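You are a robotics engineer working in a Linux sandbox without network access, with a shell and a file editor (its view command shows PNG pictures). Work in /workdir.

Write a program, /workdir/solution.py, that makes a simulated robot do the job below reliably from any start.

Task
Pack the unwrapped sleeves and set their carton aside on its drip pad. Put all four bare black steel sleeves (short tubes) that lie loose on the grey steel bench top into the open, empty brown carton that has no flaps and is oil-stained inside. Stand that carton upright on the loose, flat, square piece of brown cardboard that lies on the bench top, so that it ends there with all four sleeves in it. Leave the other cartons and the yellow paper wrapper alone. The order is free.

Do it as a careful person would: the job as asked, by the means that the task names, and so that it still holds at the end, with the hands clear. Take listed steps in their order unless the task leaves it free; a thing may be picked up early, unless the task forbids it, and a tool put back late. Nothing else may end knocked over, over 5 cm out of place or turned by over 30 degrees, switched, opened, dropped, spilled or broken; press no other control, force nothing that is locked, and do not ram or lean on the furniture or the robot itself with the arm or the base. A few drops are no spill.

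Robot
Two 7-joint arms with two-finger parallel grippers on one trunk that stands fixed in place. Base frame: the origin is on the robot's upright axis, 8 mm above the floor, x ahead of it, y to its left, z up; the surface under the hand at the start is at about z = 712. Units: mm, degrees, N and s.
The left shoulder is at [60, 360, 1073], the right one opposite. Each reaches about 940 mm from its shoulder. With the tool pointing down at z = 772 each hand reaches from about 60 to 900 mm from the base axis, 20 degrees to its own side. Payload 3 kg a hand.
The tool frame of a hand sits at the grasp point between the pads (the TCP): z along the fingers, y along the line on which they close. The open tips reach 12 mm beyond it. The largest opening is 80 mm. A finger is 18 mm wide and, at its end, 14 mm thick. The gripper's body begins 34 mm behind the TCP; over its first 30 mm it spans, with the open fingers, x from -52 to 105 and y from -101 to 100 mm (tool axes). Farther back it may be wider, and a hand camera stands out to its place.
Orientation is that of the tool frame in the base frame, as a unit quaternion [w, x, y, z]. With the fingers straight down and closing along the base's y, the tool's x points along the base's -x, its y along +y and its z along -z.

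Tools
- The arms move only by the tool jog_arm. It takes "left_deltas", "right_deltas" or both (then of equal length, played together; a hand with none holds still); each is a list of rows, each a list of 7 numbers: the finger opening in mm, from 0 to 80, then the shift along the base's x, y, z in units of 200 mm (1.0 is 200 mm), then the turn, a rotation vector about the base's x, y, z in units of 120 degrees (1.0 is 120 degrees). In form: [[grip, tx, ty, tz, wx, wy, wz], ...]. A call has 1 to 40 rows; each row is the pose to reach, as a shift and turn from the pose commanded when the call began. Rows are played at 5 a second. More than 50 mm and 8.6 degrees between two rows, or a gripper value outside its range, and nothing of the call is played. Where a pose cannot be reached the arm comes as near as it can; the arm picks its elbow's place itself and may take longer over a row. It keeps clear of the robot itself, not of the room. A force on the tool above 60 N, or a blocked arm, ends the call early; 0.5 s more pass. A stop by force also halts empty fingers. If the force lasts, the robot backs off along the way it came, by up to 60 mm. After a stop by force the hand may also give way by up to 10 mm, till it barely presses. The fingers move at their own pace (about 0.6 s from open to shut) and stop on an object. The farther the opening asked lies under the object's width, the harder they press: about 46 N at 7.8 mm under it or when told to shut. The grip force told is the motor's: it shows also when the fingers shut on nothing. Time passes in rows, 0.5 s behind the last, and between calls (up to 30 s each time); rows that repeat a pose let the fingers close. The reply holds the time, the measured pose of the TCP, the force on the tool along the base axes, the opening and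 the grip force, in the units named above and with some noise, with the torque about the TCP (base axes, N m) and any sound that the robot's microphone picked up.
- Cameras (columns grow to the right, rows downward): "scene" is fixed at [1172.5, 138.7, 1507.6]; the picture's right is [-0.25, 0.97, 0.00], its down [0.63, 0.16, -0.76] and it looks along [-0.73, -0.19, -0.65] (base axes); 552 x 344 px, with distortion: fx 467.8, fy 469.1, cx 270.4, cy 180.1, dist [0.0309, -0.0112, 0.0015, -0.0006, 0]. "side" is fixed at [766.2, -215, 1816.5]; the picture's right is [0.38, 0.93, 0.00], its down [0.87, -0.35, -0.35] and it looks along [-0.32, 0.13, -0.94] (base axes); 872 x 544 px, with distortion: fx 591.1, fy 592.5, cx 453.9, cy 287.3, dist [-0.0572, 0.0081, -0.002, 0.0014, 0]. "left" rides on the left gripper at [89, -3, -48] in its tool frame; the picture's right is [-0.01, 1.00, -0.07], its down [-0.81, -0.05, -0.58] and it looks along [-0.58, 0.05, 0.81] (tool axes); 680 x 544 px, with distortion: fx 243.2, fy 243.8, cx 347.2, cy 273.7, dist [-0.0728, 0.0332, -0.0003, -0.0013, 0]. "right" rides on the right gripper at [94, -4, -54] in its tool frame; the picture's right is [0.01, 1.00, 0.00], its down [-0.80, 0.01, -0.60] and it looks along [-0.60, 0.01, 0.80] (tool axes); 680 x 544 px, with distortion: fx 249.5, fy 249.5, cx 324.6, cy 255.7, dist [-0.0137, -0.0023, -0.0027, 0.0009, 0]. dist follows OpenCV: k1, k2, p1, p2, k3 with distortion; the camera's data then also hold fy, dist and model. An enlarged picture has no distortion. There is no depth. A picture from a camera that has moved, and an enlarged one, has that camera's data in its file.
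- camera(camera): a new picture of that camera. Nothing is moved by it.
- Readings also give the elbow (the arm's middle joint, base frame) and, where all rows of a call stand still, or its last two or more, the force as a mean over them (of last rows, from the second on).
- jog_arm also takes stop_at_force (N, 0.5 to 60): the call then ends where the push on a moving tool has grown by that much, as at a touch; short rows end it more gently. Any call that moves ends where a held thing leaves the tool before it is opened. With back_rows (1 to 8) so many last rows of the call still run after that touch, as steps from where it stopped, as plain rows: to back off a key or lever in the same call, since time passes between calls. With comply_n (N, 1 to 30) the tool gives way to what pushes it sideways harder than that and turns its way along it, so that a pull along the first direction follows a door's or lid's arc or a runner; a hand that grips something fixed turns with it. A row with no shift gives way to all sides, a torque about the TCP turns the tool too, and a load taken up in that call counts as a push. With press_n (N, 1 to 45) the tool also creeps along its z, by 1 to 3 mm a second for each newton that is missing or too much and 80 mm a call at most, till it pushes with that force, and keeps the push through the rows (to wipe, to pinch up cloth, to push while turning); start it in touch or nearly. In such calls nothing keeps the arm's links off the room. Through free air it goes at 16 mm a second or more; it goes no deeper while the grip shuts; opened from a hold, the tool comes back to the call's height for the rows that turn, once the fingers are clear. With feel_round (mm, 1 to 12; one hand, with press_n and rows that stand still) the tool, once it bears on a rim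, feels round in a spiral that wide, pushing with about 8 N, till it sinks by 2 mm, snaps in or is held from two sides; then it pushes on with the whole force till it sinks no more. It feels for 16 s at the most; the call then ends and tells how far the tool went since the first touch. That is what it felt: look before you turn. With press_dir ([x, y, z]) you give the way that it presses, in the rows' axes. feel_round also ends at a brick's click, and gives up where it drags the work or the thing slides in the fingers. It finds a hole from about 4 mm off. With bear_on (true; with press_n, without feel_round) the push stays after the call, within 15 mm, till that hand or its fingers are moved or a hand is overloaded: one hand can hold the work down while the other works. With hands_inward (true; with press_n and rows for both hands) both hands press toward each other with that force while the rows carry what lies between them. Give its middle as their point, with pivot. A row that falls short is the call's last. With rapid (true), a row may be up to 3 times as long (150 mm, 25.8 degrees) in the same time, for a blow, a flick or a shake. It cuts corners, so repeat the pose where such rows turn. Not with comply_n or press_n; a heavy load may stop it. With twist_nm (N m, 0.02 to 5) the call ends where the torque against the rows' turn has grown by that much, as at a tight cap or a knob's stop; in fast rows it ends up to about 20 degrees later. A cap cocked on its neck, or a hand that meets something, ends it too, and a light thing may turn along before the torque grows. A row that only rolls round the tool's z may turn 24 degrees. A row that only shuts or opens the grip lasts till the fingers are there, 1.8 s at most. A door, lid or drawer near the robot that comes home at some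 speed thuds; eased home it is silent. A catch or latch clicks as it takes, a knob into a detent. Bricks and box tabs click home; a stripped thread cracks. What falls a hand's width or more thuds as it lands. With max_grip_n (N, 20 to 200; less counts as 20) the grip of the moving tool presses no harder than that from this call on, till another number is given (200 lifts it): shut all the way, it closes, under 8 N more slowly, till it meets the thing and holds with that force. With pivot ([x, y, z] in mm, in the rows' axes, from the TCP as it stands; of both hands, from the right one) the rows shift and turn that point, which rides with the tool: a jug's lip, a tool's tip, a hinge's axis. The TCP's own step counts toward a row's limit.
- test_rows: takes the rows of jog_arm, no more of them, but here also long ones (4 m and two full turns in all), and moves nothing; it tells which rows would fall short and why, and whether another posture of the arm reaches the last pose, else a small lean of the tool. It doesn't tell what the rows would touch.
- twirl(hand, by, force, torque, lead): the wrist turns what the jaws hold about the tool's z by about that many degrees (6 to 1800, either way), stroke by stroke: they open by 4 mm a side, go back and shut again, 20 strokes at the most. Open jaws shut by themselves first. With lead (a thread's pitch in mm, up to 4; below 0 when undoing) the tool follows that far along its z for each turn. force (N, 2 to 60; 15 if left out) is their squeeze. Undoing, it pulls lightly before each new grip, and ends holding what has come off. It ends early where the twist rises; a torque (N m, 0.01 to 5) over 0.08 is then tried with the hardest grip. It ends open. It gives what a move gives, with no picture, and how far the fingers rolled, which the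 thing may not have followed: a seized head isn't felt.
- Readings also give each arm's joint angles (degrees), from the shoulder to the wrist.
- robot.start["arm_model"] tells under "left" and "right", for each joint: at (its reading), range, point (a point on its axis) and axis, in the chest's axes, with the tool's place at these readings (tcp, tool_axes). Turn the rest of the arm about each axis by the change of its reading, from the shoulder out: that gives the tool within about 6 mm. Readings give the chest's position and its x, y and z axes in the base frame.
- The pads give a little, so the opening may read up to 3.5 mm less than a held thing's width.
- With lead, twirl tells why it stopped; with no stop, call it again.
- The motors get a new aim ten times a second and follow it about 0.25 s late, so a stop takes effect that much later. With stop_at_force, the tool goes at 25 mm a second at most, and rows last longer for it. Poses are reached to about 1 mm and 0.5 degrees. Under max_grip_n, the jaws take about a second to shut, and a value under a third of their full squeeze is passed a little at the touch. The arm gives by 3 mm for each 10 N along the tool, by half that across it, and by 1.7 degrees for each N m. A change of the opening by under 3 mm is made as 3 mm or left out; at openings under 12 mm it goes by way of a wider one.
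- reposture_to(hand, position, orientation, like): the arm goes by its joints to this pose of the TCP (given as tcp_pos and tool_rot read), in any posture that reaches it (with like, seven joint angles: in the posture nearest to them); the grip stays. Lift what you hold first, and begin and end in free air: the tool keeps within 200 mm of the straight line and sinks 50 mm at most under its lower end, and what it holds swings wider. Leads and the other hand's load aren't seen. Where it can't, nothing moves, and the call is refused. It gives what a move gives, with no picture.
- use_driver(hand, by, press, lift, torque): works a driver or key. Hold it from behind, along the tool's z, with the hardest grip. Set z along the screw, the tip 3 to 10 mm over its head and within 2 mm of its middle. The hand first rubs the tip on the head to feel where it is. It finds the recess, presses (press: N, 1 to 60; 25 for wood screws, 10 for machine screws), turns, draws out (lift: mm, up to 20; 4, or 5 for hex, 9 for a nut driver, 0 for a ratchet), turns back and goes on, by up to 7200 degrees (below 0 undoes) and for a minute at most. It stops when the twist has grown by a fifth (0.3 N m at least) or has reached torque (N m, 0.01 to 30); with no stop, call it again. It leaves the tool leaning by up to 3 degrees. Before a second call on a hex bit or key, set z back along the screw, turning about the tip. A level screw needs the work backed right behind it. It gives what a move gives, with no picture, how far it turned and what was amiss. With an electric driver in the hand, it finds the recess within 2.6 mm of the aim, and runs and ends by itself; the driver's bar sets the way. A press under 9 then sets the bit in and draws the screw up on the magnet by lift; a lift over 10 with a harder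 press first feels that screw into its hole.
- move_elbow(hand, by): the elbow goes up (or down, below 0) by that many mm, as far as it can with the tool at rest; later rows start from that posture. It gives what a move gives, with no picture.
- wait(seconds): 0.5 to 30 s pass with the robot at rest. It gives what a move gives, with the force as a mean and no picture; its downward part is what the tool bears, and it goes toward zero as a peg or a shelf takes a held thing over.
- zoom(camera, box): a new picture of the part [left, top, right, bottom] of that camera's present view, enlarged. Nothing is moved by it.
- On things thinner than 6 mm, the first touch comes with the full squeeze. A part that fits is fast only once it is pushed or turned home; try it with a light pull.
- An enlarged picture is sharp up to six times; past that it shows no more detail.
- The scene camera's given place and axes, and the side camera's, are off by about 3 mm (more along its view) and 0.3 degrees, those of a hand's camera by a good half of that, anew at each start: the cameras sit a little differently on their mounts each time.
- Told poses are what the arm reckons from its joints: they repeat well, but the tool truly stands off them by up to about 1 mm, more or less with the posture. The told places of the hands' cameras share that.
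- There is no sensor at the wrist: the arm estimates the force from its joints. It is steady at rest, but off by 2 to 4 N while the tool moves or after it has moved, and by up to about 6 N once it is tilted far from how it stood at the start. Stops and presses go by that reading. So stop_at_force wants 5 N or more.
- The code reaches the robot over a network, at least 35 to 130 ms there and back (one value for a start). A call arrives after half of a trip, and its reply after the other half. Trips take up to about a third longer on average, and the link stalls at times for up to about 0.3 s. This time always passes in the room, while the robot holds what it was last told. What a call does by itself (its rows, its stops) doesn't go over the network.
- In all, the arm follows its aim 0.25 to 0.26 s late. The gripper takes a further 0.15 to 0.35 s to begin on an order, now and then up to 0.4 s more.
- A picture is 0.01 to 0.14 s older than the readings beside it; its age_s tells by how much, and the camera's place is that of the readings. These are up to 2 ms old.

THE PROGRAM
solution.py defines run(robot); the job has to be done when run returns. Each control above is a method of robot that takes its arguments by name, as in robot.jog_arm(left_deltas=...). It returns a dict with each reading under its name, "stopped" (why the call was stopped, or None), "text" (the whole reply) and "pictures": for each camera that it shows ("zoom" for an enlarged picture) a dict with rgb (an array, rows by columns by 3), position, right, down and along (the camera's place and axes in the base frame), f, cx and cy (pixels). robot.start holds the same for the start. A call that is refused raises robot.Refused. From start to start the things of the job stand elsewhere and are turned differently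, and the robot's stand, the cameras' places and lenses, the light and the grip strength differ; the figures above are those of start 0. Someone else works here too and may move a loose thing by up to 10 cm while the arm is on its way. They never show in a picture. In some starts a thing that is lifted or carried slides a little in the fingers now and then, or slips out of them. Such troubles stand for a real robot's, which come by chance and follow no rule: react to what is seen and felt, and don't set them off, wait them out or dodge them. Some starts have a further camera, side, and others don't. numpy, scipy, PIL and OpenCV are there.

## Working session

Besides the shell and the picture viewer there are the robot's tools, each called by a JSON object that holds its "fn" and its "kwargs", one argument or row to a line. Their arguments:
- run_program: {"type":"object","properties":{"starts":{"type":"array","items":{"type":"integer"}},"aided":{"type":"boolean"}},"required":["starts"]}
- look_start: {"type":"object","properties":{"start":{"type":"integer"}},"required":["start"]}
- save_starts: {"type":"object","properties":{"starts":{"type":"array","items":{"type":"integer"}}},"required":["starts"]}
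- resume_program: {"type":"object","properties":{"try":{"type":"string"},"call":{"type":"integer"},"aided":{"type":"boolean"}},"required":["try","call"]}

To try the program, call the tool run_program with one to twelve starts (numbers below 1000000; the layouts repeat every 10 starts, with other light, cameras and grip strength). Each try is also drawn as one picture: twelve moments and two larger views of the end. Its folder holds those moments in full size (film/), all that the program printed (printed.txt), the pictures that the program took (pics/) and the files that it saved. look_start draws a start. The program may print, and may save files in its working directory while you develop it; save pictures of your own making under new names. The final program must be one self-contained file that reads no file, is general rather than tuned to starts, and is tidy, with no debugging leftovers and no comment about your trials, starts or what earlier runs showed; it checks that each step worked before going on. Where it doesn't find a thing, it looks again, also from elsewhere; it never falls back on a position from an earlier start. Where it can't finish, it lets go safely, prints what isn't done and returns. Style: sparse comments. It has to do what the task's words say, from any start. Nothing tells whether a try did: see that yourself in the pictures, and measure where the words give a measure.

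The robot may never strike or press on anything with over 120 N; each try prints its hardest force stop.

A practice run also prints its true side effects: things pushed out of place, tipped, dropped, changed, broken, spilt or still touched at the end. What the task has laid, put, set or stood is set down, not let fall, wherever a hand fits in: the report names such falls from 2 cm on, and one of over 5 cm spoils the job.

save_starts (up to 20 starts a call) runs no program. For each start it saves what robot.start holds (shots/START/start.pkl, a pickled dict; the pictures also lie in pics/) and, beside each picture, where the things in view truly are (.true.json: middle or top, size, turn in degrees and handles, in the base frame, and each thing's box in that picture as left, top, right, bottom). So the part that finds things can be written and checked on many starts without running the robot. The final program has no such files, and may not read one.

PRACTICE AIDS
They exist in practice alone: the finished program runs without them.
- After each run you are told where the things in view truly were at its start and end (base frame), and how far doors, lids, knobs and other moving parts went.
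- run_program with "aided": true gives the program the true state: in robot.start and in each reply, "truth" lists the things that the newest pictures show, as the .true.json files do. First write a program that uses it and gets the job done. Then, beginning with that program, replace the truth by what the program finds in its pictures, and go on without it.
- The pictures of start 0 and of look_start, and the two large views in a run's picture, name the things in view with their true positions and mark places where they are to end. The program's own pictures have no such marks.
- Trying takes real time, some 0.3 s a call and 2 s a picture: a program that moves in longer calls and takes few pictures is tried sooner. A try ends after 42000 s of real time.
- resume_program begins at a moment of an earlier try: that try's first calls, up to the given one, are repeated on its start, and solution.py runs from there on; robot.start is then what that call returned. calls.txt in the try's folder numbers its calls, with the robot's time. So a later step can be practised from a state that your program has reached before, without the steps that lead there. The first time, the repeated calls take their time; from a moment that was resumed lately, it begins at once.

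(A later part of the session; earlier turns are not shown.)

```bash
        self.lost(arm, offset)
        return True

    def fetch(self):
        wanted = self.loose[:SLEEVES - len(self.packed)]
        sleeve = min(wanted, key=lambda s: apart(s.xy, self.firm.xy))
        slot = choose_slot(self.packer, self.carton, self.packed)
        if slot is None:
            raise Trouble("the hand does not fit into the carton")
        likely = ([g for g in self.grasps(sleeve, [self.packer], [slot.offset]) if g.clearance > 0]
                  or self.grasps(sleeve, self.arms, [0]))
        arm, yaw = (likely[0].arm, likely[0].pose.yaw) if likely else (self.nearest_arm(sleeve.xy), 0.0)
        if not self.examine(sleeve, arm, yaw):
            self.loose.remove(sleeve)
            self.dismissed.append(sleeve.xy)
            return
        grasp, suits = self.plan_grasp(sleeve, slot)
        if grasp is None or grasp.clearance < 18 or grasp.pose.pitch:
            self.scout(sleeve)
            grasp, suits = self.plan_grasp(sleeve, slot)
        if grasp is None:
            self.loose.remove(sleeve)
            self.dismissed.append(sleeve.xy)
        elif self.pick(sleeve, grasp) and not (suits and self.pack(grasp, slot)):
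            self.lay_out(grasp)

    # ---- the whole

    def work(self):
        self.survey()
        for _ in range(40):
            if not self.seated(20 if self.packed else 12):
                self.move_carton(self.pad, self.pad.top)
                if self.packed:
                    self.look_inside()
            elif len(self.packed) < SLEEVES:
                if self.loose:
                    self.fetch()
                else:
                    self.search()
            elif not self.inspected:
                self.inspect()
            else:
                return
        raise Trouble("too many attempts failed")

    def withdraw(self):
        for arm in self.arms:
            self.park(arm)


def run(robot):
    job = Job(robot)
    try:
        job.work()
        print("Done: the carton stands on its pad with all four sleeves in it.")
    except (Trouble, robot.Refused) as trouble:
        print(f"Not done: {trouble}; {len(job.packed)} of {SLEEVES} sleeves are in the carton.")
    job.withdraw()
E
python3 - <<'E'
s=open('p0_head.py').read()
s=s.replace("TIP = 12.0\n","""TIP = 12.0
# Rounds of camera stations over the reach of either hand: x, y to its side, height, yaw.
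STATIONS = (((370, 300, 450, 0), (740, 60, 450, 170), (760, 400, 450, 170)),
            ((330, 60, 480, 0), (540, 560, 480, 90), (600, 220, 480, 130)))
""").replace("import itertools","import copy\nimport itertools").replace("UP = np.array([0.0, 0.0, 1.0])\n","")
open('p0_head.py','w').write(s)
s=open('p1_view.py').read()
s=s.replace("self.hide(np.array(list(itertools.product(*part))) @ axes.T + tcp)","self.clear[self.cover(np.array(list(itertools.product(*part))) @ axes.T + tcp)] = 0")
s=s.replace('''    def hide(self, corners):
        self.clear[self.cover(corners)] = 0
''','''    def without(self, corners):
        view = copy.copy(self)
        view.clear = self.clear * ~self.cover(corners)
        return view
''')
open('p1_view.py','w').write(s)
s=open('p2_find.py').read()
s+='''def match_pad(views, cells, seen, pad):
    """The pad's place from the part of it that shows beside the carton."""
    score, yaw = match_rectangle(seen, 4, pad.size, (-30, 0), (0, 30), np.arange(0, 180, 2))
    best = np.unravel_index(np.argmax(score), score.shape)
    guess = replace(pad, xy=cells[best], yaw=float(yaw[best]))
    return fit_box(views, guess) or guess


'''
open('p2_find.py','w').write(s)
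E
cat > dbg.py <<'E'


# ======== development only
import pickle as _pk, sys as _sys, time as _time
np.set_printoptions(precision=1, suppress=True, linewidth=200)
_LOG, _OUT, _ST = [], [], {}
def _f(x):
    if isinstance(x, Thing): return f"<{x.xy[0]:.0f},{x.xy[1]:.0f},{x.yaw:.0f} z{x.foot:.0f}>"
    if isinstance(x, Pose): return f"P({x.pos[0]:.0f},{x.pos[1]:.0f},{x.pos[2]:.0f}|{x.yaw:.0f},{x.pitch:.0f},{x.roll:.0f})"
    if isinstance(x, Grasp): return f"G({x.arm.name[0]} {_f(x.pose)} d{x.offset:.0f} o{x.opening:.0f} c{x.clearance:.0f})"
    if isinstance(x, Slot): return f"S({_f(x.pose)} d{x.offset:.0f})"
    if isinstance(x, Arm): return x.name[0]
    if isinstance(x, (View, Job)): return ""
    if isinstance(x, (list, tuple)): return "[" + " ".join(_f(v) for v in x) + "]"
    if isinstance(x, (float, np.floating)): return f"{x:.2f}"
    return str(x).replace("\n", "")
def _say(*a): _OUT.append(f"{_ST.get('clock', 0):.0f} " + " ".join(str(v) for v in a))
def _trace(owner, name, args=True, after=None):
    fn = getattr(owner, name) if not isinstance(owner, dict) else owner[name]
    def w(*a, **k):
        r = fn(*a, **k)
        _say(name, _f(a) if args else "", "->", _f(r), after(*a) if after else "")
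        return r
    owner.__setitem__(name, w) if isinstance(owner, dict) else setattr(owner, name, w)
for _n in ("find_sleeves", "find_packed", "find_held", "choose_slot", "match_pad", "find_box"): _trace(globals(), _n, False)
for _n in ("plan_grasp", "plan_carry", "examine", "pick", "pack", "lay_out", "lost", "scout", "search"): _trace(Job, _n, _n in ("examine", "scout"))
_trace(Job, "refit_carton", False, lambda j, *a: _f(j.carton))
for _n in ("inspect", "survey"): _trace(Job, _n, False, lambda j, *a: _f([j.carton, j.carton.size, j.pad]))
_trace(Arm, "touch_down")
_look = Arm.look
def _look2(self):
    v = _look(self)
    tags = [_sys._getframe(i).f_code.co_name for i in (1, 2, 3)]
    _LOG.append(dict(tag=tags, hand=self.name, pic=_ST["pic"], pos=self.pose.pos, rot=self.pose.axes, gap=self.gap, truth=_ST["truth"], clock=_ST.get("clock"), carton=_ST["job"].carton and vars(_ST["job"].carton).copy(), pad=_ST["job"].pad and vars(_ST["job"].pad).copy(), bench=_ST["job"].bench))
    T = [f"{t['name'][0]}({t['centre'][0]:.0f},{t['centre'][1]:.0f},{t['centre'][2]:.0f},{t['yaw']:.0f},t{t['tilt']})" for t in _ST["truth"] if t["name"] in ("steel sleeve", "empty carton", "cardboard pad")]
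    new = [t for t in T if t not in _ST.setdefault("T", set())]; _ST["T"].update(T)
    _say(f"  pic{len(_LOG) - 1} c{_ST['n']}", self.name[0], tags[0] if tags[0] != "look_from" else tags[1], *new)
    return v
Arm.look = _look2
_init = Job.__init__
def _init2(self, robot): _ST["job"] = self; _init(self, robot)
Job.__init__ = _init2
class _Robot:
    def __init__(self, r): self._r = r; self.start = r.start; self.Refused = r.Refused
    def __getattr__(self, n):
        def call(**k):
            r = getattr(self._r, n)(**k); _ST["n"] = _ST.get("n", 0) + 1
            if "clock" in r: _ST["clock"] = r["clock"]
            if n == "camera": _ST["pic"] = r["pictures"][k["camera"]]; _ST["truth"] = r.get("truth", [])
            if n == "test_rows" and "would fall short:" in r["text"]: _say("   TEST", r["text"][:230])
            if n == "jog_arm":
                extra = [l[:150] for l in r["text"].split("\n") if not l.startswith(("left_", "right_", "chest", "clock", "left joints", "right joints")) and "changed by as much" not in l]
                who = [_sys._getframe(i).f_code.co_name for i in range(2, 6)]
                if extra or (r["stopped"] and "touch_down" not in who): _say("   JOG", f"c{_ST['n']}", who[2:], (r["stopped"] or "")[:90], extra)
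            return r
        return call
_run = run
def run(robot):
    t = _time.process_time()
    try: _run(_Robot(robot))
    finally:
        open("trace.txt", "w").write("\n".join(_OUT) + f"\ncpu {_time.process_time() - t:.0f}\n")
        for e in _LOG: e["pic"] = {k: v for k, v in e["pic"].items() if k != "rgb"}
        _pk.dump(_LOG, open("log.pkl", "wb"))
E
cat > mk.sh <<'E'
cd /workdir/dev; cat p[0-9]_*.py > sol.py
if [ "$1" = final ]; then cp sol.py ../solution.py; else cat sol.py dbg.py > ../solution.py; fi
E
sh mk.sh; python3 -W ignore -c "
from common import *
from sol import *
import time
d,th=load(0)
class R: start=d
j=Job(R); a=j.arms[1]; print(a.pose, a.shoulder)
for yaw in (0,45,88,130):
    c=Thing(np.array([543.,-351]),yaw,(196,225,114),717); P=[]
    for k in range(4):
        t=time.time(); s=choose_slot(a,c,P); s=choose_slot(a,c,P,s.offset); q=s.sleeve(0)
        g=min([rectangle_gaps((p.xy[None],np.array([p.yaw]),p.half),(q.xy[None],np.array([q.yaw]),q.half)).min() for p in P],default=99)
        P.append(q); print(c.local(s.pose.pos).round(0),round(wrap(s.pose.yaw-yaw)),s.offset,round(g),f'{time.time()-t:.1f}s',end=' | ')
    print()
"
```

```text
stopped in row 13 (right hand): the force on the tool changed by as much as was asked; the commanded pose now lies on the row's line, as far along as the tool got ["stopped in row 13 (right hand): the force on the tool changed by as much as was asked; the commanded pose now lies on the row's line, as far along as the tool got"]
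Pose(pos=array([ 576.2, -186.5, 1078.6]), yaw=np.float64(0.0), pitch=np.float64(0.0), roll=np.float64(0.0)) [  60.1 -359.9 1072.8]
[-5. 23.] 45 25 99 0.3s | [-24.  -9.] -155 25 3 0.3s | [  4. -28.] -50 25 2 0.3s | [36.  4.] 0 12 3 0.3s | 
[ -5. -23.] -45 25 99 0.3s | [-25.  11.] 150 25 6 0.3s | [ 4. 28.] 50 25 2 0.3s | [37. -3.] 0 12 3 0.3s | 
[ -4. -28.] -50 25 99 0.3s | [-36.   3.] -180 12 3 0.3s | [ 4. 28.] 50 25 3 0.3s | [36. -3.] 0 12 4 0.3s | 
[  4. -28.] -130 25 99 0.4s | [-36.  -4.] -180 12 6 0.4s | [-4. 28.] 50 25 3 0.3s | [36.  4.] 0 12 3 0.4s | 
```

{"fn": "run_program", "kwargs": {
  "starts": [30],
  "aided": true
}}

```text
start 30: the program ran to its end; ended at 953 s after 408 calls; force stops 0; side effects: none; picture: runs/006_start30/film.png
truly, at the start (base frame, mm): steel sleeve middle [447.0, 319.0, 724.0], turned 2.0 degrees; empty carton middle [558.0, -23.0, 769.0], turned -178.0 degrees; steel sleeve middle [345.0, 112.0, 724.0], turned -6.0 degrees; steel sleeve middle [644.0, 166.0, 724.0], turned -92.0 degrees; steel sleeve middle [542.0, 164.0, 724.0], turned -53.0 degrees; cardboard pad middle [543.0, -351.0, 714.0], turned 178.0 degrees; flapped carton near flap middle [746.0, -25.0, 805.0], turned to 186.0 degrees (shut 0.0, open 186.0); flapped carton right flap middle [894.0, -144.0, 819.0], turned to 178.0 degrees (shut 0.0, open 178.0); crumpled plastic bag middle [902.0, -42.0, 834.0]; flapped carton left flap middle [899.0, 71.0, 840.0], turned to 130.0 degrees (shut 0.0, open 130.0); flapped carton middle [896.0, -29.0, 762.0], turned -91.0 degrees
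truly, at the end (base frame, mm): steel sleeve middle [558.0, -384.0, 735.0], turned 137.0 degrees; empty carton middle [543.0, -349.0, 774.0], turned -93.0 degrees; steel sleeve middle [555.0, -307.0, 735.0], turned 67.0 degrees; steel sleeve middle [587.0, -368.0, 735.0], turned -41.0 degrees; steel sleeve middle [497.0, -328.0, 735.0], turned -43.0 degrees; cardboard pad middle [543.0, -350.0, 714.0], turned 178.0 degrees
truly, parts that move: flapped carton near flap turns from 0 (shut) to 186 (open) degrees: 186 at the start, 186 to 186 on the way, 186 at the end; flapped carton right flap turns from 0 (shut) to 178 (open) degrees: 178 at the start, 178 to 178 on the way, 178 at the end; flapped carton left flap turns from 0 (shut) to 130 (open) degrees: 130 at the start, 130 to 130 on the way, 130 at the end
Not done: no further sleeve was found; 2 of 4 sleeves are in the carton.
```

```bash
cd /workdir/dev; wc -l *.py; cat mk.sh; cat p0_head.py p1_view.py
```

```text
    27 common.py
    64 dbg.py
    17 handov.py
    39 motion0.py
   101 p0_head.py
    74 p1_view.py
   144 p2_find.py
   146 p3_sleeve.py
   154 p4_arm.py
   110 p5_plan.py
   451 p6_job.py
    32 pack.py
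  1180 sol.py
    13 t_box.py
    21 t_sl.py
  2573 total
cd /workdir/dev; cat p[0-9]_*.py > sol.py
if [ "$1" = final ]; then cp sol.py ../solution.py; else cat sol.py dbg.py > ../solution.py; fi
"""Stand the empty carton on its drip pad and lay the four loose sleeves in it."""
import copy
import itertools
from dataclasses import dataclass, replace

import cv2
import numpy as np
from scipy import ndimage, optimize
from scipy.spatial.transform import Rotation

BENCH_ABOUT = 712.0
CARTON_SIZE = (198.0, 228.0, 115.0)
WALL, FLOOR = 4.0, 6.0
PAD_SIZE = (200.0, 225.0, 5.0)
SLEEVE_SIZE = (80.0, 24.0, 24.0)
SLEEVES = 4
AREA = (210.0, 930.0, -720.0, 720.0)
TRAVEL = 205.0
TIP = 12.0
# Rounds of camera stations over the reach of either hand: x, y to its side, height, yaw.
STATIONS = (((370, 300, 450, 0), (740, 60, 450, 170), (760, 400, 450, 170)),
            ((330, 60, 480, 0), (540, 560, 480, 90), (600, 220, 480, 130)))


class Trouble(Exception):
    pass


# ---------------------------------------------------------------- geometry

def wrap(angle, period=360.0):
    return (angle + period / 2) % period - period / 2


def heading(yaw):
    a = np.radians(yaw)
    return np.stack([np.cos(a), np.sin(a)], axis=-1)


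def turned(xy, yaw):
    xy = np.asarray(xy, float)
    return xy[..., :1] * heading(yaw) + xy[..., 1:2] * heading(yaw + 90)


def at(xy, z):
    xy = np.asarray(xy, float)
    return np.concatenate([xy[..., :2], np.broadcast_to(z, xy.shape[:-1])[..., None]], axis=-1)


def apart(a, b):
    return float(np.linalg.norm(np.asarray(a)[:2] - np.asarray(b)[:2]))


def grid(x0, x1, y0, y1, step):
    xs, ys = np.arange(x0, x1 + step / 2, step), np.arange(y0, y1 + step / 2, step)
    return np.stack(np.meshgrid(xs, ys, indexing="ij"), axis=-1)


def around(xy, radius):
    return xy[0] - radius, xy[0] + radius, xy[1] - radius, xy[1] + radius


def tool_axes(yaw, pitch=0.0, roll=0.0):
    """Fingers down at zero; the camera sits opposite to the yaw, and pitch raises it."""
    turn = Rotation.from_euler("ZXY", [yaw, roll, pitch], degrees=True)
    return turn.as_matrix() @ np.diag([-1.0, 1.0, -1.0])


@dataclass(eq=False)
class Thing:
    """An upright box: its middle, the direction of its first side, its size and its foot."""
    xy: np.ndarray
    yaw: float
    size: tuple
    foot: float

    @property
    def top(self):
        return self.foot + self.size[2]

    @property
    def half(self):
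        return np.array(self.size[:2]) / 2

    def world(self, local):
        return self.xy + turned(local, self.yaw)

    def local(self, xy):
        return turned(np.asarray(xy)[..., :2] - self.xy, -self.yaw)

    def outside(self, xy):
        d = np.abs(self.local(xy)) - self.half
        return np.linalg.norm(np.maximum(d, 0), axis=-1) + np.minimum(d.max(axis=-1), 0)

    def outline(self, grow=0.0):
        return self.world(np.array([(1, 1), (-1, 1), (-1, -1), (1, -1)]) * (self.half + grow))

    def corners(self, grow=0.0):
        return np.vstack([at(self.outline(grow), z) for z in (self.foot, self.top)])


# ---------------------------------------------------------------- pictures

class View:
    """A hand camera's picture, with the hand's own parts masked out."""

    def __init__(self, picture, tcp, axes, gap):
        self.tcp, self.tool = tcp, axes
        self.eye = np.array(picture["position"], float)
        self.axes = np.array([picture[k] for k in ("right", "down", "along")], float)
        self.focal = picture["f"], picture.get("fy", picture["f"])
        self.centre = picture["cx"] - 0.5, picture["cy"] - 0.5
        self.dist = picture.get("dist", np.zeros(5))
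        self.rgb = np.asarray(picture["rgb"], np.float32)
        self.clear = np.ones(self.rgb.shape[:2], np.float32)
        parts = [((0, 24), (-105, 105), (-50, -30))]
        for s in (1, -1):
            parts.append(((-12, 12), (s * (gap / 2 - 3), s * (gap / 2 + 17)), (-14, 15)))
            parts.append(((-14, 14), (s * (gap / 2 - 3), s * (gap / 2 + 30)), (-40, -9)))
        for part in parts:
            self.clear[self.cover(np.array(list(itertools.product(*part))) @ axes.T + tcp)] = 0

        soft = cv2.GaussianBlur(self.rgb, (0, 0), 1.0) + 4
        self.grey = np.log(self.rgb.mean(axis=2) + 10)
        tint = np.log(soft[..., 0] / soft[..., 2])
        ground = at(grid(280, 900, -700, 700, 8), BENCH_ABOUT)
        tints, greys = self.sample(tint, ground), self.sample(self.grey, ground)
        bench = tints < np.nanpercentile(tints, 12) + 0.2
        neutral = np.median(tints[bench])
        self.grey -= np.median(greys[bench])
        self.tint = tint - neutral
        self.redness = self.rgb[..., 0] + 4 - np.exp(neutral) * (self.rgb[..., 2] + 4)
        self.brown = ndimage.binary_opening(self.tint > 0.25, np.ones((5, 5)))

    def project(self, points):
        x, y, z = np.moveaxis((points - self.eye) @ self.axes.T, -1, 0)
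        z = np.maximum(z, 0.01 * np.hypot(x, y) + 1e-6)
        x, y = x / z, y / z
        r2 = x * x + y * y
        k1, k2, p1, p2, k3 = self.dist
        s = np.minimum(r2, 5.0)
        scale = 1 + s * (k1 + s * (k2 + s * k3))
        fade = s / np.maximum(r2, 1e-9)
        u = x * scale + fade * (2 * p1 * x * y + p2 * (r2 + 2 * x * x))
        v = y * scale + fade * (p1 * (r2 + 2 * y * y) + 2 * p2 * x * y)
        return np.stack([u, v], axis=-1) * self.focal + self.centre

    def sample(self, image, points):
        """The image's values where the points appear; nan where they are out of sight."""
        return self.read(image, self.project(points))

    def read(self, image, pixels):
        shape = pixels.shape[:-1]
        pixels = pixels.astype(np.float32).reshape(shape[0], -1, 2)
        values = cv2.remap(image.astype(np.float32), pixels, None, cv2.INTER_LINEAR)
        values[cv2.remap(self.clear, pixels, None, cv2.INTER_LINEAR) < 0.99] = np.nan
        return values.reshape(shape + image.shape[2:])

    def cover(self, corners):
        """The pixels that the convex body with these corners covers."""
        t = np.linspace(0, 1, 9)[:, None, None, None]
        points = (corners[:, None] * t + corners[None] * (1 - t)).reshape(-1, 3)
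        points = points[(points - self.eye) @ self.axes[2] > 5]
        mask = np.zeros(self.clear.shape, np.uint8)
        if len(points):
            pixels = np.clip(self.project(points), -8000, 8000).round().astype(np.int32)
            cv2.fillConvexPoly(mask, cv2.convexHull(pixels), 1)
        return mask > 0

    def without(self, corners):
        view = copy.copy(self)
        view.clear = self.clear * ~self.cover(corners)
        return view
```

```bash
cd /workdir/dev; cat p2_find.py p3_sleeve.py
```

```text
def match_rectangle(value, step, size, inner, outer, yaws):
    """Mean value in a band within a rectangle's outline less that in a band round it.

    Returns the best score and its yaw for each cell; unseen cells count for nothing.
    """
    radius = step * np.ceil((np.hypot(*size[:2]) / 2 + outer[1]) / step)
    cells = grid(*around((0, 0), radius), step)
    signed = np.nan_to_num(value - 0.5).astype(np.float32)
    weight = np.isfinite(value).astype(np.float32)
    scores = []
    for yaw in yaws:
        d = Thing(np.zeros(2), yaw, size, 0).outside(cells)
        means = []
        for low, high in (inner, outer):
            band = np.clip(np.minimum(d - low, high - d) / step + 0.5, 0, 1).astype(np.float32)
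            total, seen = (cv2.filter2D(a, -1, band / band.sum(), borderType=cv2.BORDER_CONSTANT)
                           for a in (signed, weight))
            means.append(total / (0.7 * seen + 0.3))
        scores.append(means[0] - means[1])
    return np.max(scores, axis=0), np.asarray(yaws)[np.argmax(scores, axis=0)]


def peaks(score, yaw, cells, least, spacing):
    score = score.copy()
    while score.max() > least:
        best = np.unravel_index(np.argmax(score), score.shape)
        yield score[best], cells[best], float(yaw[best])
        score[Thing(cells[best], yaw[best], spacing, 0).outside(cells) < 0] = -1


def masked(view, image, things, grow=3.0):
    image = image.astype(np.float32)
    for thing in things:
        image[view.cover(thing.corners(grow))] = np.nan
    return image


def brown_slice(views, cells, z, hiding=()):
    """1 where every view that sees the cell shows cardboard there, nan where none sees it."""
    return np.fmin.reduce([v.sample(masked(v, v.brown, hiding), at(cells, z)) for v in views])


def silhouette(box, eye):
    """Points on the edges that outline the box from eye, in units of its half sides."""
    eye = np.append(box.local(eye) / box.half, 2 * (eye[2] - box.foot) / box.size[2] - 1)
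    points, directions = [], []
    for axis in range(3 if box.size[2] > 30 else 2):
        a, b = [k for k in range(3) if k != axis]
        for sa, sb in itertools.product((1, -1), repeat=2):
            if (sa * eye[a] > 1) != (sb * eye[b] > 1):
                for t in np.linspace(-0.9, 0.9, int(box.size[axis] / 8)):
                    point = np.zeros(3)
                    point[[axis, a, b]] = t, sa, sb
                    points.append(point)
                    directions.append(np.eye(3)[axis])
    return np.array(points), np.array(directions)


def box_points(box, unit):
    return at(box.world(unit[:, :2] * box.half), box.foot + (unit[:, 2] + 1) / 2 * box.size[2])


def brown_edges(view, box, span):
    """Where cardboard meets the bench within span of the box's outline."""
    unit, directions = silhouette(box, view.eye)
    points = box_points(box, unit)
    along = box_points(box, unit + 0.01 * directions)
    out = np.cross(along - points, points - view.eye)
    out *= np.sign(np.sum(out * (points - box.corners().mean(axis=0)), axis=1))[:, None]
    out /= np.linalg.norm(out, axis=1)[:, None]
    pixels = view.project(points)
    normal = (view.project(along) - pixels)[:, ::-1] * (1, -1)
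    normal /= np.linalg.norm(normal, axis=1)[:, None] + 1e-9
    per_mm = np.sum((view.project(points + out) - pixels) * normal, axis=1)
    normal *= np.sign(per_mm)[:, None]
    per_mm = np.abs(per_mm)
    steps = np.arange(-40, 40.1, 0.5)
    lines = pixels[:, None] + normal[:, None] * steps[:, None]
    tints, rednesses = view.read(view.tint, lines), view.read(view.redness, lines)
    found, missing = [], 0
    for i, (tint, redness) in enumerate(zip(tints, rednesses)):
        near = np.abs(steps) < span * per_mm[i] + 1.5
        edges = np.flatnonzero(near[8:-8] & (tint[8:-8] > 0.25) & (tint[9:-7] <= 0.25)
                               & (tint[:-16] > 0.3) & (tint[16:] < 0.2)) + 8
        if len(edges) == 0:
            missing += bool(np.all(tint[near] < 0.25))
            continue
        k = edges[np.argmin(np.abs(steps[edges]))]
        ramp = redness[k - 8:k + 9]
        ramp = np.maximum.accumulate(ramp[::-1])
        shift = np.interp((ramp[0] + ramp[-3]) / 2, ramp, steps[k - 8:k + 9][::-1]) / per_mm[i]
        if np.isfinite(ramp).all():
            found.append([*unit[i], *out[i], points[i] @ out[i] + shift])
    return found, missing


def fit_box(views, box, doubt=(0.01, 0.01, 0.01, 0.01), spans=(14, 7, 4)):
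    """Fits a cardboard box's outline; doubt is that of its three sides and its foot.

    Returns None where the pictures don't bear the fit out.
    """
    def build(p):
        return Thing(p[:2].copy(), p[2], tuple(p[3:6]), p[6])

    def errors(p):
        return np.sum(box_points(build(p), edges[:, :3]) * edges[:, 3:6], axis=1) - edges[:, 6]

    def residuals(p):
        e = errors(p)
        return np.append(0.4 * e / (1 + (e / 1.5) ** 2) ** 0.35, (p - prior) / (30, 30, 15, *doubt))

    p = prior = np.array([*box.xy, box.yaw, *box.size, box.foot], float)
    for span in spans:
        seen = [brown_edges(view, build(p), span) for view in views]
        edges = np.array([edge for found, _ in seen for edge in found])
        if len(edges) < 15:
            return None
        p = optimize.least_squares(residuals, p).x
    good = edges[np.abs(errors(p)) < 4]
    both_ways = min(np.sum(np.abs(good[:, k]) < 1) for k in (0, 1)) >= 5
    return build(p) if both_ways and len(good) > 6 * sum(missing for _, missing in seen) else None


def find_box(views, size, foot, doubt, area=AREA, hiding=(), least=0.55):
    cells = grid(*area, 5)
    value = brown_slice(views, cells, foot + 0.9 * size[2], hiding)
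    score, yaw = match_rectangle(value, 5, size, (-50, -3), (5, 25), np.arange(0, 180, 3))
    for _, xy, angle in itertools.islice(peaks(score, yaw, cells, least, (120, 120)), 3):
        fits = [fit_box(views, Thing(xy, angle + turn, size, foot), doubt, (22, 12, 6, 4))
                for turn in (0, 90)]
        misfit = [np.abs(np.divide(f.size, size) - 1).max() if f else 1 for f in fits]
        if min(misfit) < 0.1:
            return fits[np.argmin(misfit)]
    return None


def match_pad(views, cells, seen, pad):
    """The pad's place from the part of it that shows beside the carton."""
    score, yaw = match_rectangle(seen, 4, pad.size, (-30, 0), (0, 30), np.arange(0, 180, 2))
    best = np.unravel_index(np.argmax(score), score.shape)
    guess = replace(pad, xy=cells[best], yaw=float(yaw[best]))
    return fit_box(views, guess) or guess


def disc(diameter):
    n = 2 * int(diameter / 2) + 1
    return cv2.getStructuringElement(cv2.MORPH_ELLIPSE, (n, n))


def contrast(values, width):
    """Each value less the median of its surroundings; nan stays nan."""
    unseen = np.isnan(values)
    if unseen.all():
        return values
    share = cv2.GaussianBlur((~unseen).astype(np.float32), (0, 0), width / 3)
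    smooth = cv2.GaussianBlur(np.nan_to_num(values), (0, 0), width / 3) / (share + 1e-6)
    levels = np.clip(128 + 64 * np.where(unseen, smooth, values), 0, 255).round().astype(np.uint8)
    return values - (cv2.medianBlur(levels, 2 * int(width / 2) + 1) / 64 - 2)


def steel_marks(view, points, step):
    """Near 1 where something dark with shiny streaks shows on the bench."""
    grey = view.sample(view.grey, points)
    other = ((view.sample(view.brown, points) > 0.5) | (grey > 0.7)).astype(np.uint8)
    other = cv2.dilate(cv2.morphologyEx(other, cv2.MORPH_OPEN, disc(20 / step)), disc(5 / step))
    grey[other > 0] = np.nan
    change = np.nan_to_num(contrast(grey, 70 / step))
    dark, shiny = (np.clip((sign * change - 0.1) / 0.25, 0, 1) for sign in (-1, 1))
    marks = np.maximum(dark, np.minimum(shiny, cv2.dilate(dark, disc(20 / step))))
    return np.where(np.isnan(grey), np.nan, cv2.morphologyEx(marks, cv2.MORPH_CLOSE, disc(12 / step)))


def stands_out(marks, cells, sleeve):
    """The marks' mean on a sleeve less their mean on its worst side."""
    def mean(*area):
        index = (sleeve.world(grid(*area, 2)) - cells[0, 0]) / (cells[1, 1] - cells[0, 0])
        values = ndimage.map_coordinates(marks, index.T, order=0, cval=np.nan)
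        return np.nan_to_num(values, nan=0.25).mean()

    sides = (-36, 36, 20, 26), (-36, 36, -26, -20), (49, 57, -14, 14), (-57, -49, -14, 14)
    return mean(-36, 36, -10, 10) - max(mean(*side) for side in sides)


def find_sleeves(views, bench, area=AREA, step=2.5, least=0.3):
    """Sleeves on the bench with their scores, the clearest first."""
    cells = grid(*area, step)
    points = at(cells, bench + SLEEVE_SIZE[2] / 2)
    total, weight = 0.0, 1e-9
    for view in views:
        marks = steel_marks(view, points, step)
        steep = (view.eye[2] - bench) / np.linalg.norm(points - view.eye, axis=-1)
        share = np.isfinite(marks) * (steep > 0.55) * steep ** 4
        total, weight = total + share * np.nan_to_num(marks), weight + share
    marks = np.where(weight > 0.01, total / weight, np.nan)
    score, yaw = match_rectangle(marks, step, (83, 25), (-9, 0), (0, 12), np.arange(0, 180, 2 * step))
    found = []
    for match, xy, angle in peaks(score, yaw, cells, least, (130, 40)):
        sleeve = Thing(xy, angle, SLEEVE_SIZE, bench)
        found.append(((match + stands_out(marks, cells, sleeve)) / 2, sleeve))
    return sorted((f for f in found if f[0] > least), key=lambda f: -f[0])


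def find_packed(view, carton):
    """Sleeves on the carton's floor, seen from above."""
    cells = grid(*around(carton.xy, 160), 1.0)
    points = at(cells, carton.foot + FLOOR + SLEEVE_SIZE[2] / 2)
    opening = view.cover(at(carton.outline(-WALL - 2), carton.top))
    hidden = ~(view.sample(opening, points) > 0.5) | (carton.outside(cells) > 5)
    redness = np.log(np.maximum(cv2.GaussianBlur(view.redness, (0, 0), 1.0), 0) + 8)
    pale, dull = (-contrast(np.where(hidden, np.nan, view.sample(image, points)), 110)
                  for image in (view.tint, redness))
    marks = np.nan_to_num(np.clip((dull + 2 * pale - 0.35) / 0.5, 0, 1))
    marks = np.where(hidden, np.nan, cv2.morphologyEx(marks, cv2.MORPH_CLOSE, disc(5)))
    found = []
    while len(found) < SLEEVES:
        score, yaw = match_rectangle(marks, 1.0, (83, 23), (-12, 0), (0, 8), np.arange(0, 180, 3))
        best = np.unravel_index(np.argmax(score), score.shape)
        if score[best] < 0.35:
            break
        found.append(Thing(cells[best], float(yaw[best]), SLEEVE_SIZE, carton.foot + FLOOR))
        marks[found[-1].outside(cells) < 1] = 0
    return found


def find_held(view):
    """The held sleeve's offset from the fingers, away from the camera, and its slant."""
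    length, radius = SLEEVE_SIZE[0] / 2, SLEEVE_SIZE[1] / 2
    contour = []
    for a in np.arange(0, 360, 20):
        out = np.array([0, *heading(a)])
        contour += [((length, 0, 0) + out * r, out) for r in (radius, radius * 2 / 3)]
        if out[2] < -0.1:
            contour.append(((-length, 0, 0) + out * radius, 2 * out))
    contour = np.array([[point + 0.8 * s * out for s in (1, -1)] for point, out in contour])
    shifts = grid(-42, 42, -6, 14, 1.0).reshape(-1, 2)
    image = cv2.GaussianBlur(view.grey, (0, 0), 0.8)
    best = (-1.0, 0.0, 0.0)
    for slant in range(-30, 31, 3):
        local = contour + np.insert(shifts * (-1, 1), 1, 0, axis=1)[:, None, None]
        turn = view.tool @ Rotation.from_euler("y", slant, degrees=True).as_matrix()
        pixels = view.project(local @ turn.T + view.tcp).astype(np.float32)
        outer, inner = (cv2.remap(image, np.ascontiguousarray(pixels[:, :, k]), None, cv2.INTER_LINEAR)
                        for k in (0, 1))
        score = np.minimum(np.abs(outer - inner), 0.6).mean(axis=1) * (1 - abs(slant) / 300)
        best = max(best, (score.max(), shifts[np.argmax(score), 0], slant))
    return best


class Space:
    """What stands on the bench: room that looks solid in some picture and empty in none."""
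    STEP = 6.0

    def __init__(self, bench):
        self.bench = bench
        self.cells = grid(AREA[0] + 60, AREA[1] + 60, AREA[2] - 60, AREA[3] + 60, self.STEP)
        self.points = np.stack([at(self.cells, bench + h) for h in range(6, 170, 12)], axis=2)
        self.solid = np.zeros(self.points.shape[:3], bool)
        self.empty = np.zeros_like(self.solid)
        self.distance = None

    def carve(self, view, carton, pad):
        solid = cv2.morphologyEx((view.brown | (view.grey > 0.7)).astype(np.uint8),
                                 cv2.MORPH_OPEN, disc(9)) | view.brown
        solid[view.cover(pad.corners(8))] = 0
        seen = view.sample(masked(view, solid, [carton], 6), self.points)
        self.solid |= seen > 0.5
        self.empty |= seen < 0.5
        before = np.linalg.norm(self.cells - view.eye[:2], axis=-1) < apart(carton.xy, view.eye) - 60
        self.empty |= ((view.sample(view.cover(carton.corners(6)), self.points) > 0.5)
                       & (before[..., None] | (self.points[..., 2] > carton.top)))
        self.empty[(carton.outside(self.cells) < 12) | (pad.outside(self.cells) < 8)] = True
        self.distance = None

    def heights(self):
        full = self.solid & ~self.empty
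        full &= full[..., :9].any(axis=2, keepdims=True)
        heights = 12 * np.logical_or.accumulate(full[..., ::-1], axis=2).sum(axis=2)
        return ndimage.grey_closing(ndimage.grey_opening(heights, 3), 3)

    def clearance(self, points):
        """How far the points are from whatever stands on the bench, the job's own things aside."""
        if self.distance is None:
            free = np.arange(0, 330, self.STEP) >= self.heights()[..., None]
            outside, inside = (ndimage.distance_transform_edt(mask) for mask in (free, ~free))
            self.distance = self.STEP * np.where(free, outside - 0.5, 0.5 - inside)
        index = (points - (*self.cells[0, 0], self.bench + self.STEP / 2)) / self.STEP
        return ndimage.map_coordinates(self.distance, np.moveaxis(index, -1, 0), order=1,
                                       mode="nearest")
```

```bash
cd /workdir/dev; cat p4_arm.py p5_plan.py
```

```text
# ---------------------------------------------------------------- arms

def block(x, y, z, spacing=14):
    axes = [np.linspace(a, b, 2 + int(abs(b - a) / spacing)) for a, b in (x, y, z)]
    points = np.stack(np.meshgrid(*axes, indexing="ij"), axis=-1)
    shell = np.ones(points.shape[:3], bool)
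    shell[1:-1, 1:-1, 1:-1] = False
    return points[shell]


BODY = np.vstack([block((-19, 19), (-101, 101), (-100, -34)),
                  block((-52, -25), (-16, 16), (-88, -45)),
                  block((75, 108), (-14, 14), (-80, -45)),
                  block((-42, 42), (-42, 88), (-150, -102), 25),
                  block((-55, 55), (-55, 55), (-260, -165), 30)])
BODY_OUTLINE = np.array([(x, s * y) for s in (1, -1) for x, y in
                         ((52, 15), (19, 97), (10, 101.5), (-10, 101.5), (-19, 97), (-108, 13))])


def fingers(gap):
    return np.vstack([block((-9, 9), (s * gap / 2, s * (gap / 2 + thick)), z, 10)
                      for s in (1, -1) for thick, z in ((14, (-10, TIP)), (25, (-34, -20)))])


@dataclass(eq=False)
class Pose:
    pos: np.ndarray
    yaw: float
    pitch: float = 0.0
    roll: float = 0.0

    @property
    def angles(self):
        return np.array([self.yaw, self.pitch, self.roll], float)

    @property
    def axes(self):
        return tool_axes(*self.angles)

    def level(self, z):
        return replace(self, pos=at(self.pos, z))

    def raised(self, dz):
        return self.level(self.pos[2] + dz)

    def place(self, points):
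        return points @ self.axes.T + self.pos

    def towards(self, other, share):
        return Pose(self.pos + share * (other.pos - self.pos),
                    *(self.angles + share * (other.angles - self.angles)))


class Arm:
    def __init__(self, robot, name, readings):
        self.robot, self.name, self.readings = robot, name, readings
        self.shoulder = np.add(readings["arm_model"][name]["point"][0], readings["chest position"])
        self.side = np.sign(self.shoulder[1])
        self.grip = 80.0
        self.pose = self.measured()

    @property
    def gap(self):
        return self.readings[self.name + "_finger_gap"]

    def measured(self):
        pos = np.array(self.readings[self.name + "_tcp_pos"], float)
        w, x, y, z = self.readings[self.name + "_tool_rot"]
        turn = Rotation.from_quat([x, y, z, w]) * Rotation.from_matrix(tool_axes(0)).inv()
        yaw, roll, pitch = turn.as_euler("ZXY", degrees=True)
        return self.unwound(Pose(pos, yaw, pitch, roll))

    def middle_yaw(self, pos):
        dx, dy = pos[:2] - self.shoulder[:2]
        return np.degrees(np.arctan2(dy, dx)) - 45 * self.side

    def unwound(self, pose, limit=180):
        """The same pose, its yaw counted within the wrist's range."""
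        middle = self.middle_yaw(pose.pos)
        return replace(pose, yaw=middle + np.clip(wrap(pose.yaw - middle), -limit, limit))

    def stretch(self, pose):
        z = pose.axes[:, 2]
        line = self.shoulder - (pose.pos - 207 * z)
        return np.hypot(line @ z, np.linalg.norm(np.cross(line, z)) - 88)

    def reaches(self, pose):
        return 235 < self.stretch(pose) < 695 and abs(pose.yaw - self.middle_yaw(pose.pos)) < 159

    def row(self, pose):
        turn = Rotation.from_matrix(pose.axes @ self.pose.axes.T).as_rotvec(degrees=True)
        return [float(v) for v in (self.grip, *(pose.pos - self.pose.pos) / 200, *turn / 120)]

    def path(self, poses, step, turn):
        path = [self.pose]
        for pose in poses:
            last = path[-1]
            n = 1 + int(max(np.linalg.norm(pose.pos - last.pos) / step,
                            np.abs(pose.angles - last.angles).sum() / turn))
            path += [last.towards(pose, (i + 1) / n) for i in range(n)]
        return path[1:]

    def can_follow(self, *poses):
        rows = [self.row(pose) for pose in self.path(poses, 150, 35)]
        try:
            reply = self.robot.test_rows(**{self.name + "_deltas": rows})
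        except self.robot.Refused:
            return False
        return self.name + " hand would fall short" not in reply

    def play(self, path, **options):
        reply = self.robot.jog_arm(**{self.name + "_deltas": [self.row(p) for p in path]}, **options)
        self.readings.update(reply)
        now = self.measured()
        miss = max(np.linalg.norm(now.pos - path[-1].pos), 2 * np.abs(now.angles - path[-1].angles).max())
        self.pose = now if reply["stopped"] or miss > 4 else path[-1]
        return not reply["stopped"] and miss < 10

    def move(self, *poses, speed=200.0, feel=None):
        """Goes through the poses; False if it was stopped, as at a touch of feel newtons."""
        path = self.path(poses, speed / 5, 7.5)
        options = {"stop_at_force": feel} if feel else {}
        return all(self.play(path[i:i + 40], **options) for i in range(0, len(path), 40))

    def touch_down(self, z):
        """Lowers the hand till it meets something at about z; returns by how much it stays above."""
        if self.pose.pos[2] < z + 8 or self.move(self.pose.level(z + 7), feel=8):
            self.move(self.pose.level(z - 9), speed=10, feel=6)
        return self.pose.pos[2] - z

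    def set_grip(self, opening, force=200):
        self.grip = opening
        self.play([self.pose] * 3, max_grip_n=force)
        return self.gap

    def travel(self, goal, height, speed=200.0):
        """Up to the height, across and down."""
        legs = [pose.level(height) for pose in (self.pose, goal) if pose.pos[2] < height - 1]
        return self.move(*legs, goal, speed=speed)

    def viewpoint(self, eye, yaw, pitch=0.0):
        """A pose within reach that brings the camera about to eye."""
        pose = Pose(eye - tool_axes(yaw, pitch) @ (88, 0, -52), yaw, pitch)
        outward = at(pose.pos - self.shoulder, 0) / apart(pose.pos, self.shoulder)
        for _ in range(40):
            stretch = self.stretch(self.unwound(pose, 155))
            pose.pos = pose.pos + 10 * outward * (int(stretch < 280) - int(stretch > 680))
        return self.unwound(pose, 155)

    def look(self):
        picture = self.robot.camera(camera=self.name)["pictures"][self.name]
        return View(picture, self.pose.pos, self.pose.axes, self.gap)


# ---------------------------------------------------------------- planning

@dataclass(eq=False)
class Grasp:
    arm: Arm
    pose: Pose
    offset: float
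    opening: float
    clearance: float
    merit: float


@dataclass(eq=False)
class Slot:
    entry: Pose
    pose: Pose
    offset: float

    def sleeve(self, floor):
        xy = self.pose.pos[:2] + self.offset * heading(self.pose.yaw)
        return Thing(xy, self.pose.yaw, SLEEVE_SIZE, floor)


def distance_to(thing, points):
    side, above = thing.outside(points), points[..., 2] - thing.top
    return np.where((side > 0) & (above > 0), np.hypot(side, above), np.maximum(side, above))


def rectangle_gaps(a, b):
    """The gap between each rectangle of a and each of b; a set is (middles, yaws, half sides)."""
    def along_axes(a, b):
        offset = np.abs(turned(b[0][None] - a[0][:, None], -a[1][:, None]))
        turn = np.abs(heading(b[1][None] - a[1][:, None]))
        extent = np.stack([turn @ b[2], turn[..., ::-1] @ b[2]], axis=-1)
        return (offset - extent - a[2]).max(axis=-1)

    return np.maximum(along_axes(a, b), along_axes(b, a).T)


def carton_slots(arm, carton, offsets):
    """Where the hand fits into the carton: it enters midway and then shifts towards the walls."""
    slots = []
    for angle, offset in itertools.product(range(0, 360, 5), offsets):
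        held = Thing(np.array([offset, 0.0]), 0.0, SLEEVE_SIZE, 0.0)
        outline = turned(np.vstack([BODY_OUTLINE, held.outline(2)]), angle)
        room = carton.half - WALL - 3.5
        low, high = -room - outline.min(axis=0), room - outline.max(axis=0)
        poses = [arm.unwound(Pose(at(carton.world(xy), carton.top), carton.yaw + angle))
                 for xy in [(low + high) / 2, *itertools.product(*zip(low, high))]]
        if (high - low).min() > 6 and arm.reaches(poses[0].level(carton.foot)):
            slots += [Slot(poses[0], pose, offset) for pose in poses[1:]]
    return slots


def choose_slot(arm, carton, packed, held=None):
    """The next sleeve's place, chosen so that it and those still to come keep the widest gaps."""
    later = carton_slots(arm, carton, (25, 12, -25))
    slots = later + (carton_slots(arm, carton, [held]) if held is not None else [])
    first = range(len(later), len(slots)) if held is not None else range(len(slots))
    if not first:
        return None
    yaws, tcps = np.array([s.pose.yaw for s in slots]), np.array([s.pose.pos[:2] for s in slots])
    lying = [slot.sleeve(0.0) for slot in slots] + packed
    half = np.array(SLEEVE_SIZE[:2]) / 2
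    lying = np.array([s.xy for s in lying]), np.array([s.yaw for s in lying]), half
    gaps = np.minimum(rectangle_gaps(lying, (lying[0][:len(slots)], yaws, half)),
                      rectangle_gaps(lying, (tcps, yaws, np.array([10.0, 30.0]))))
    room = gaps[len(slots):].min(axis=0, initial=15.0)

    def leaves_room(i, count, gap):
        if room[i] < gap or count == 0:
            return room[i] >= gap
        free = np.flatnonzero((room >= gap) & (gaps[i] >= gap))
        follows = (gaps[np.ix_(free, free)] >= gap).astype(np.float32)
        return (len(free), follows.any(), ((follows @ follows) * follows).any())[count - 1]

    order = sorted(first, key=lambda i: (slots[i].offset < 0, abs(yaws[i] - arm.pose.yaw)))
    for count in range(SLEEVES - len(packed) - 1, -1, -1):
        best, gap = None, 0.0
        for i in order:
            handicap = 2.0 * (held is None and slots[i].offset < 0)
            while leaves_room(i, count, gap + handicap):
                best, gap = slots[i], gap + 1
        if best:
            return best
    return slots[max(first, key=lambda i: room[i])]


def carton_routes(carton, goal, space):
    """For both ways round, the carton's path to the goal that keeps farthest from other things."""
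    rim = block(*[(-h, h) for h in carton.half], (0, 0), 20)[:, :2]
    rim = np.unique(rim[(np.abs(rim) > carton.half - 1).any(axis=1)], axis=0)
    backs = [np.zeros(2)] + [r * heading(a) for r in (40, 80) for a in range(0, 360, 30)]
    for turn in (wrap(goal.yaw - carton.yaw), wrap(goal.yaw + 180 - carton.yaw)):
        options = []
        for back, (begin, end) in itertools.product(backs, ((0, 1), (0.6, 1), (0, 0.5), (1, 1))):
            start = carton.xy + back
            stops = np.array([(*carton.xy, 0), (*start, 0), (*start + begin * (goal.xy - start), 0),
                              (*start + end * (goal.xy - start), turn), (*goal.xy, turn)])
            cost = 0.0
            for a, b in zip(stops, stops[1:]):
                way = np.linspace(a, b, 10)
                points = way[:, None, :2] + turned(rim[None], carton.yaw + way[:, 2:])
                free = np.minimum(space.clearance(at(points, carton.foot + 40)), points[..., 0] - AREA[0])
                crowding = np.mean(np.maximum(30 - free.min(axis=1), 0) ** 2)
                cost += (apart(a, b) + 2.6 * abs(a[2] - b[2])) * (1 + crowding / 40)
            options.append((cost, stops))
        yield min(options, key=lambda option: option[0])
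```

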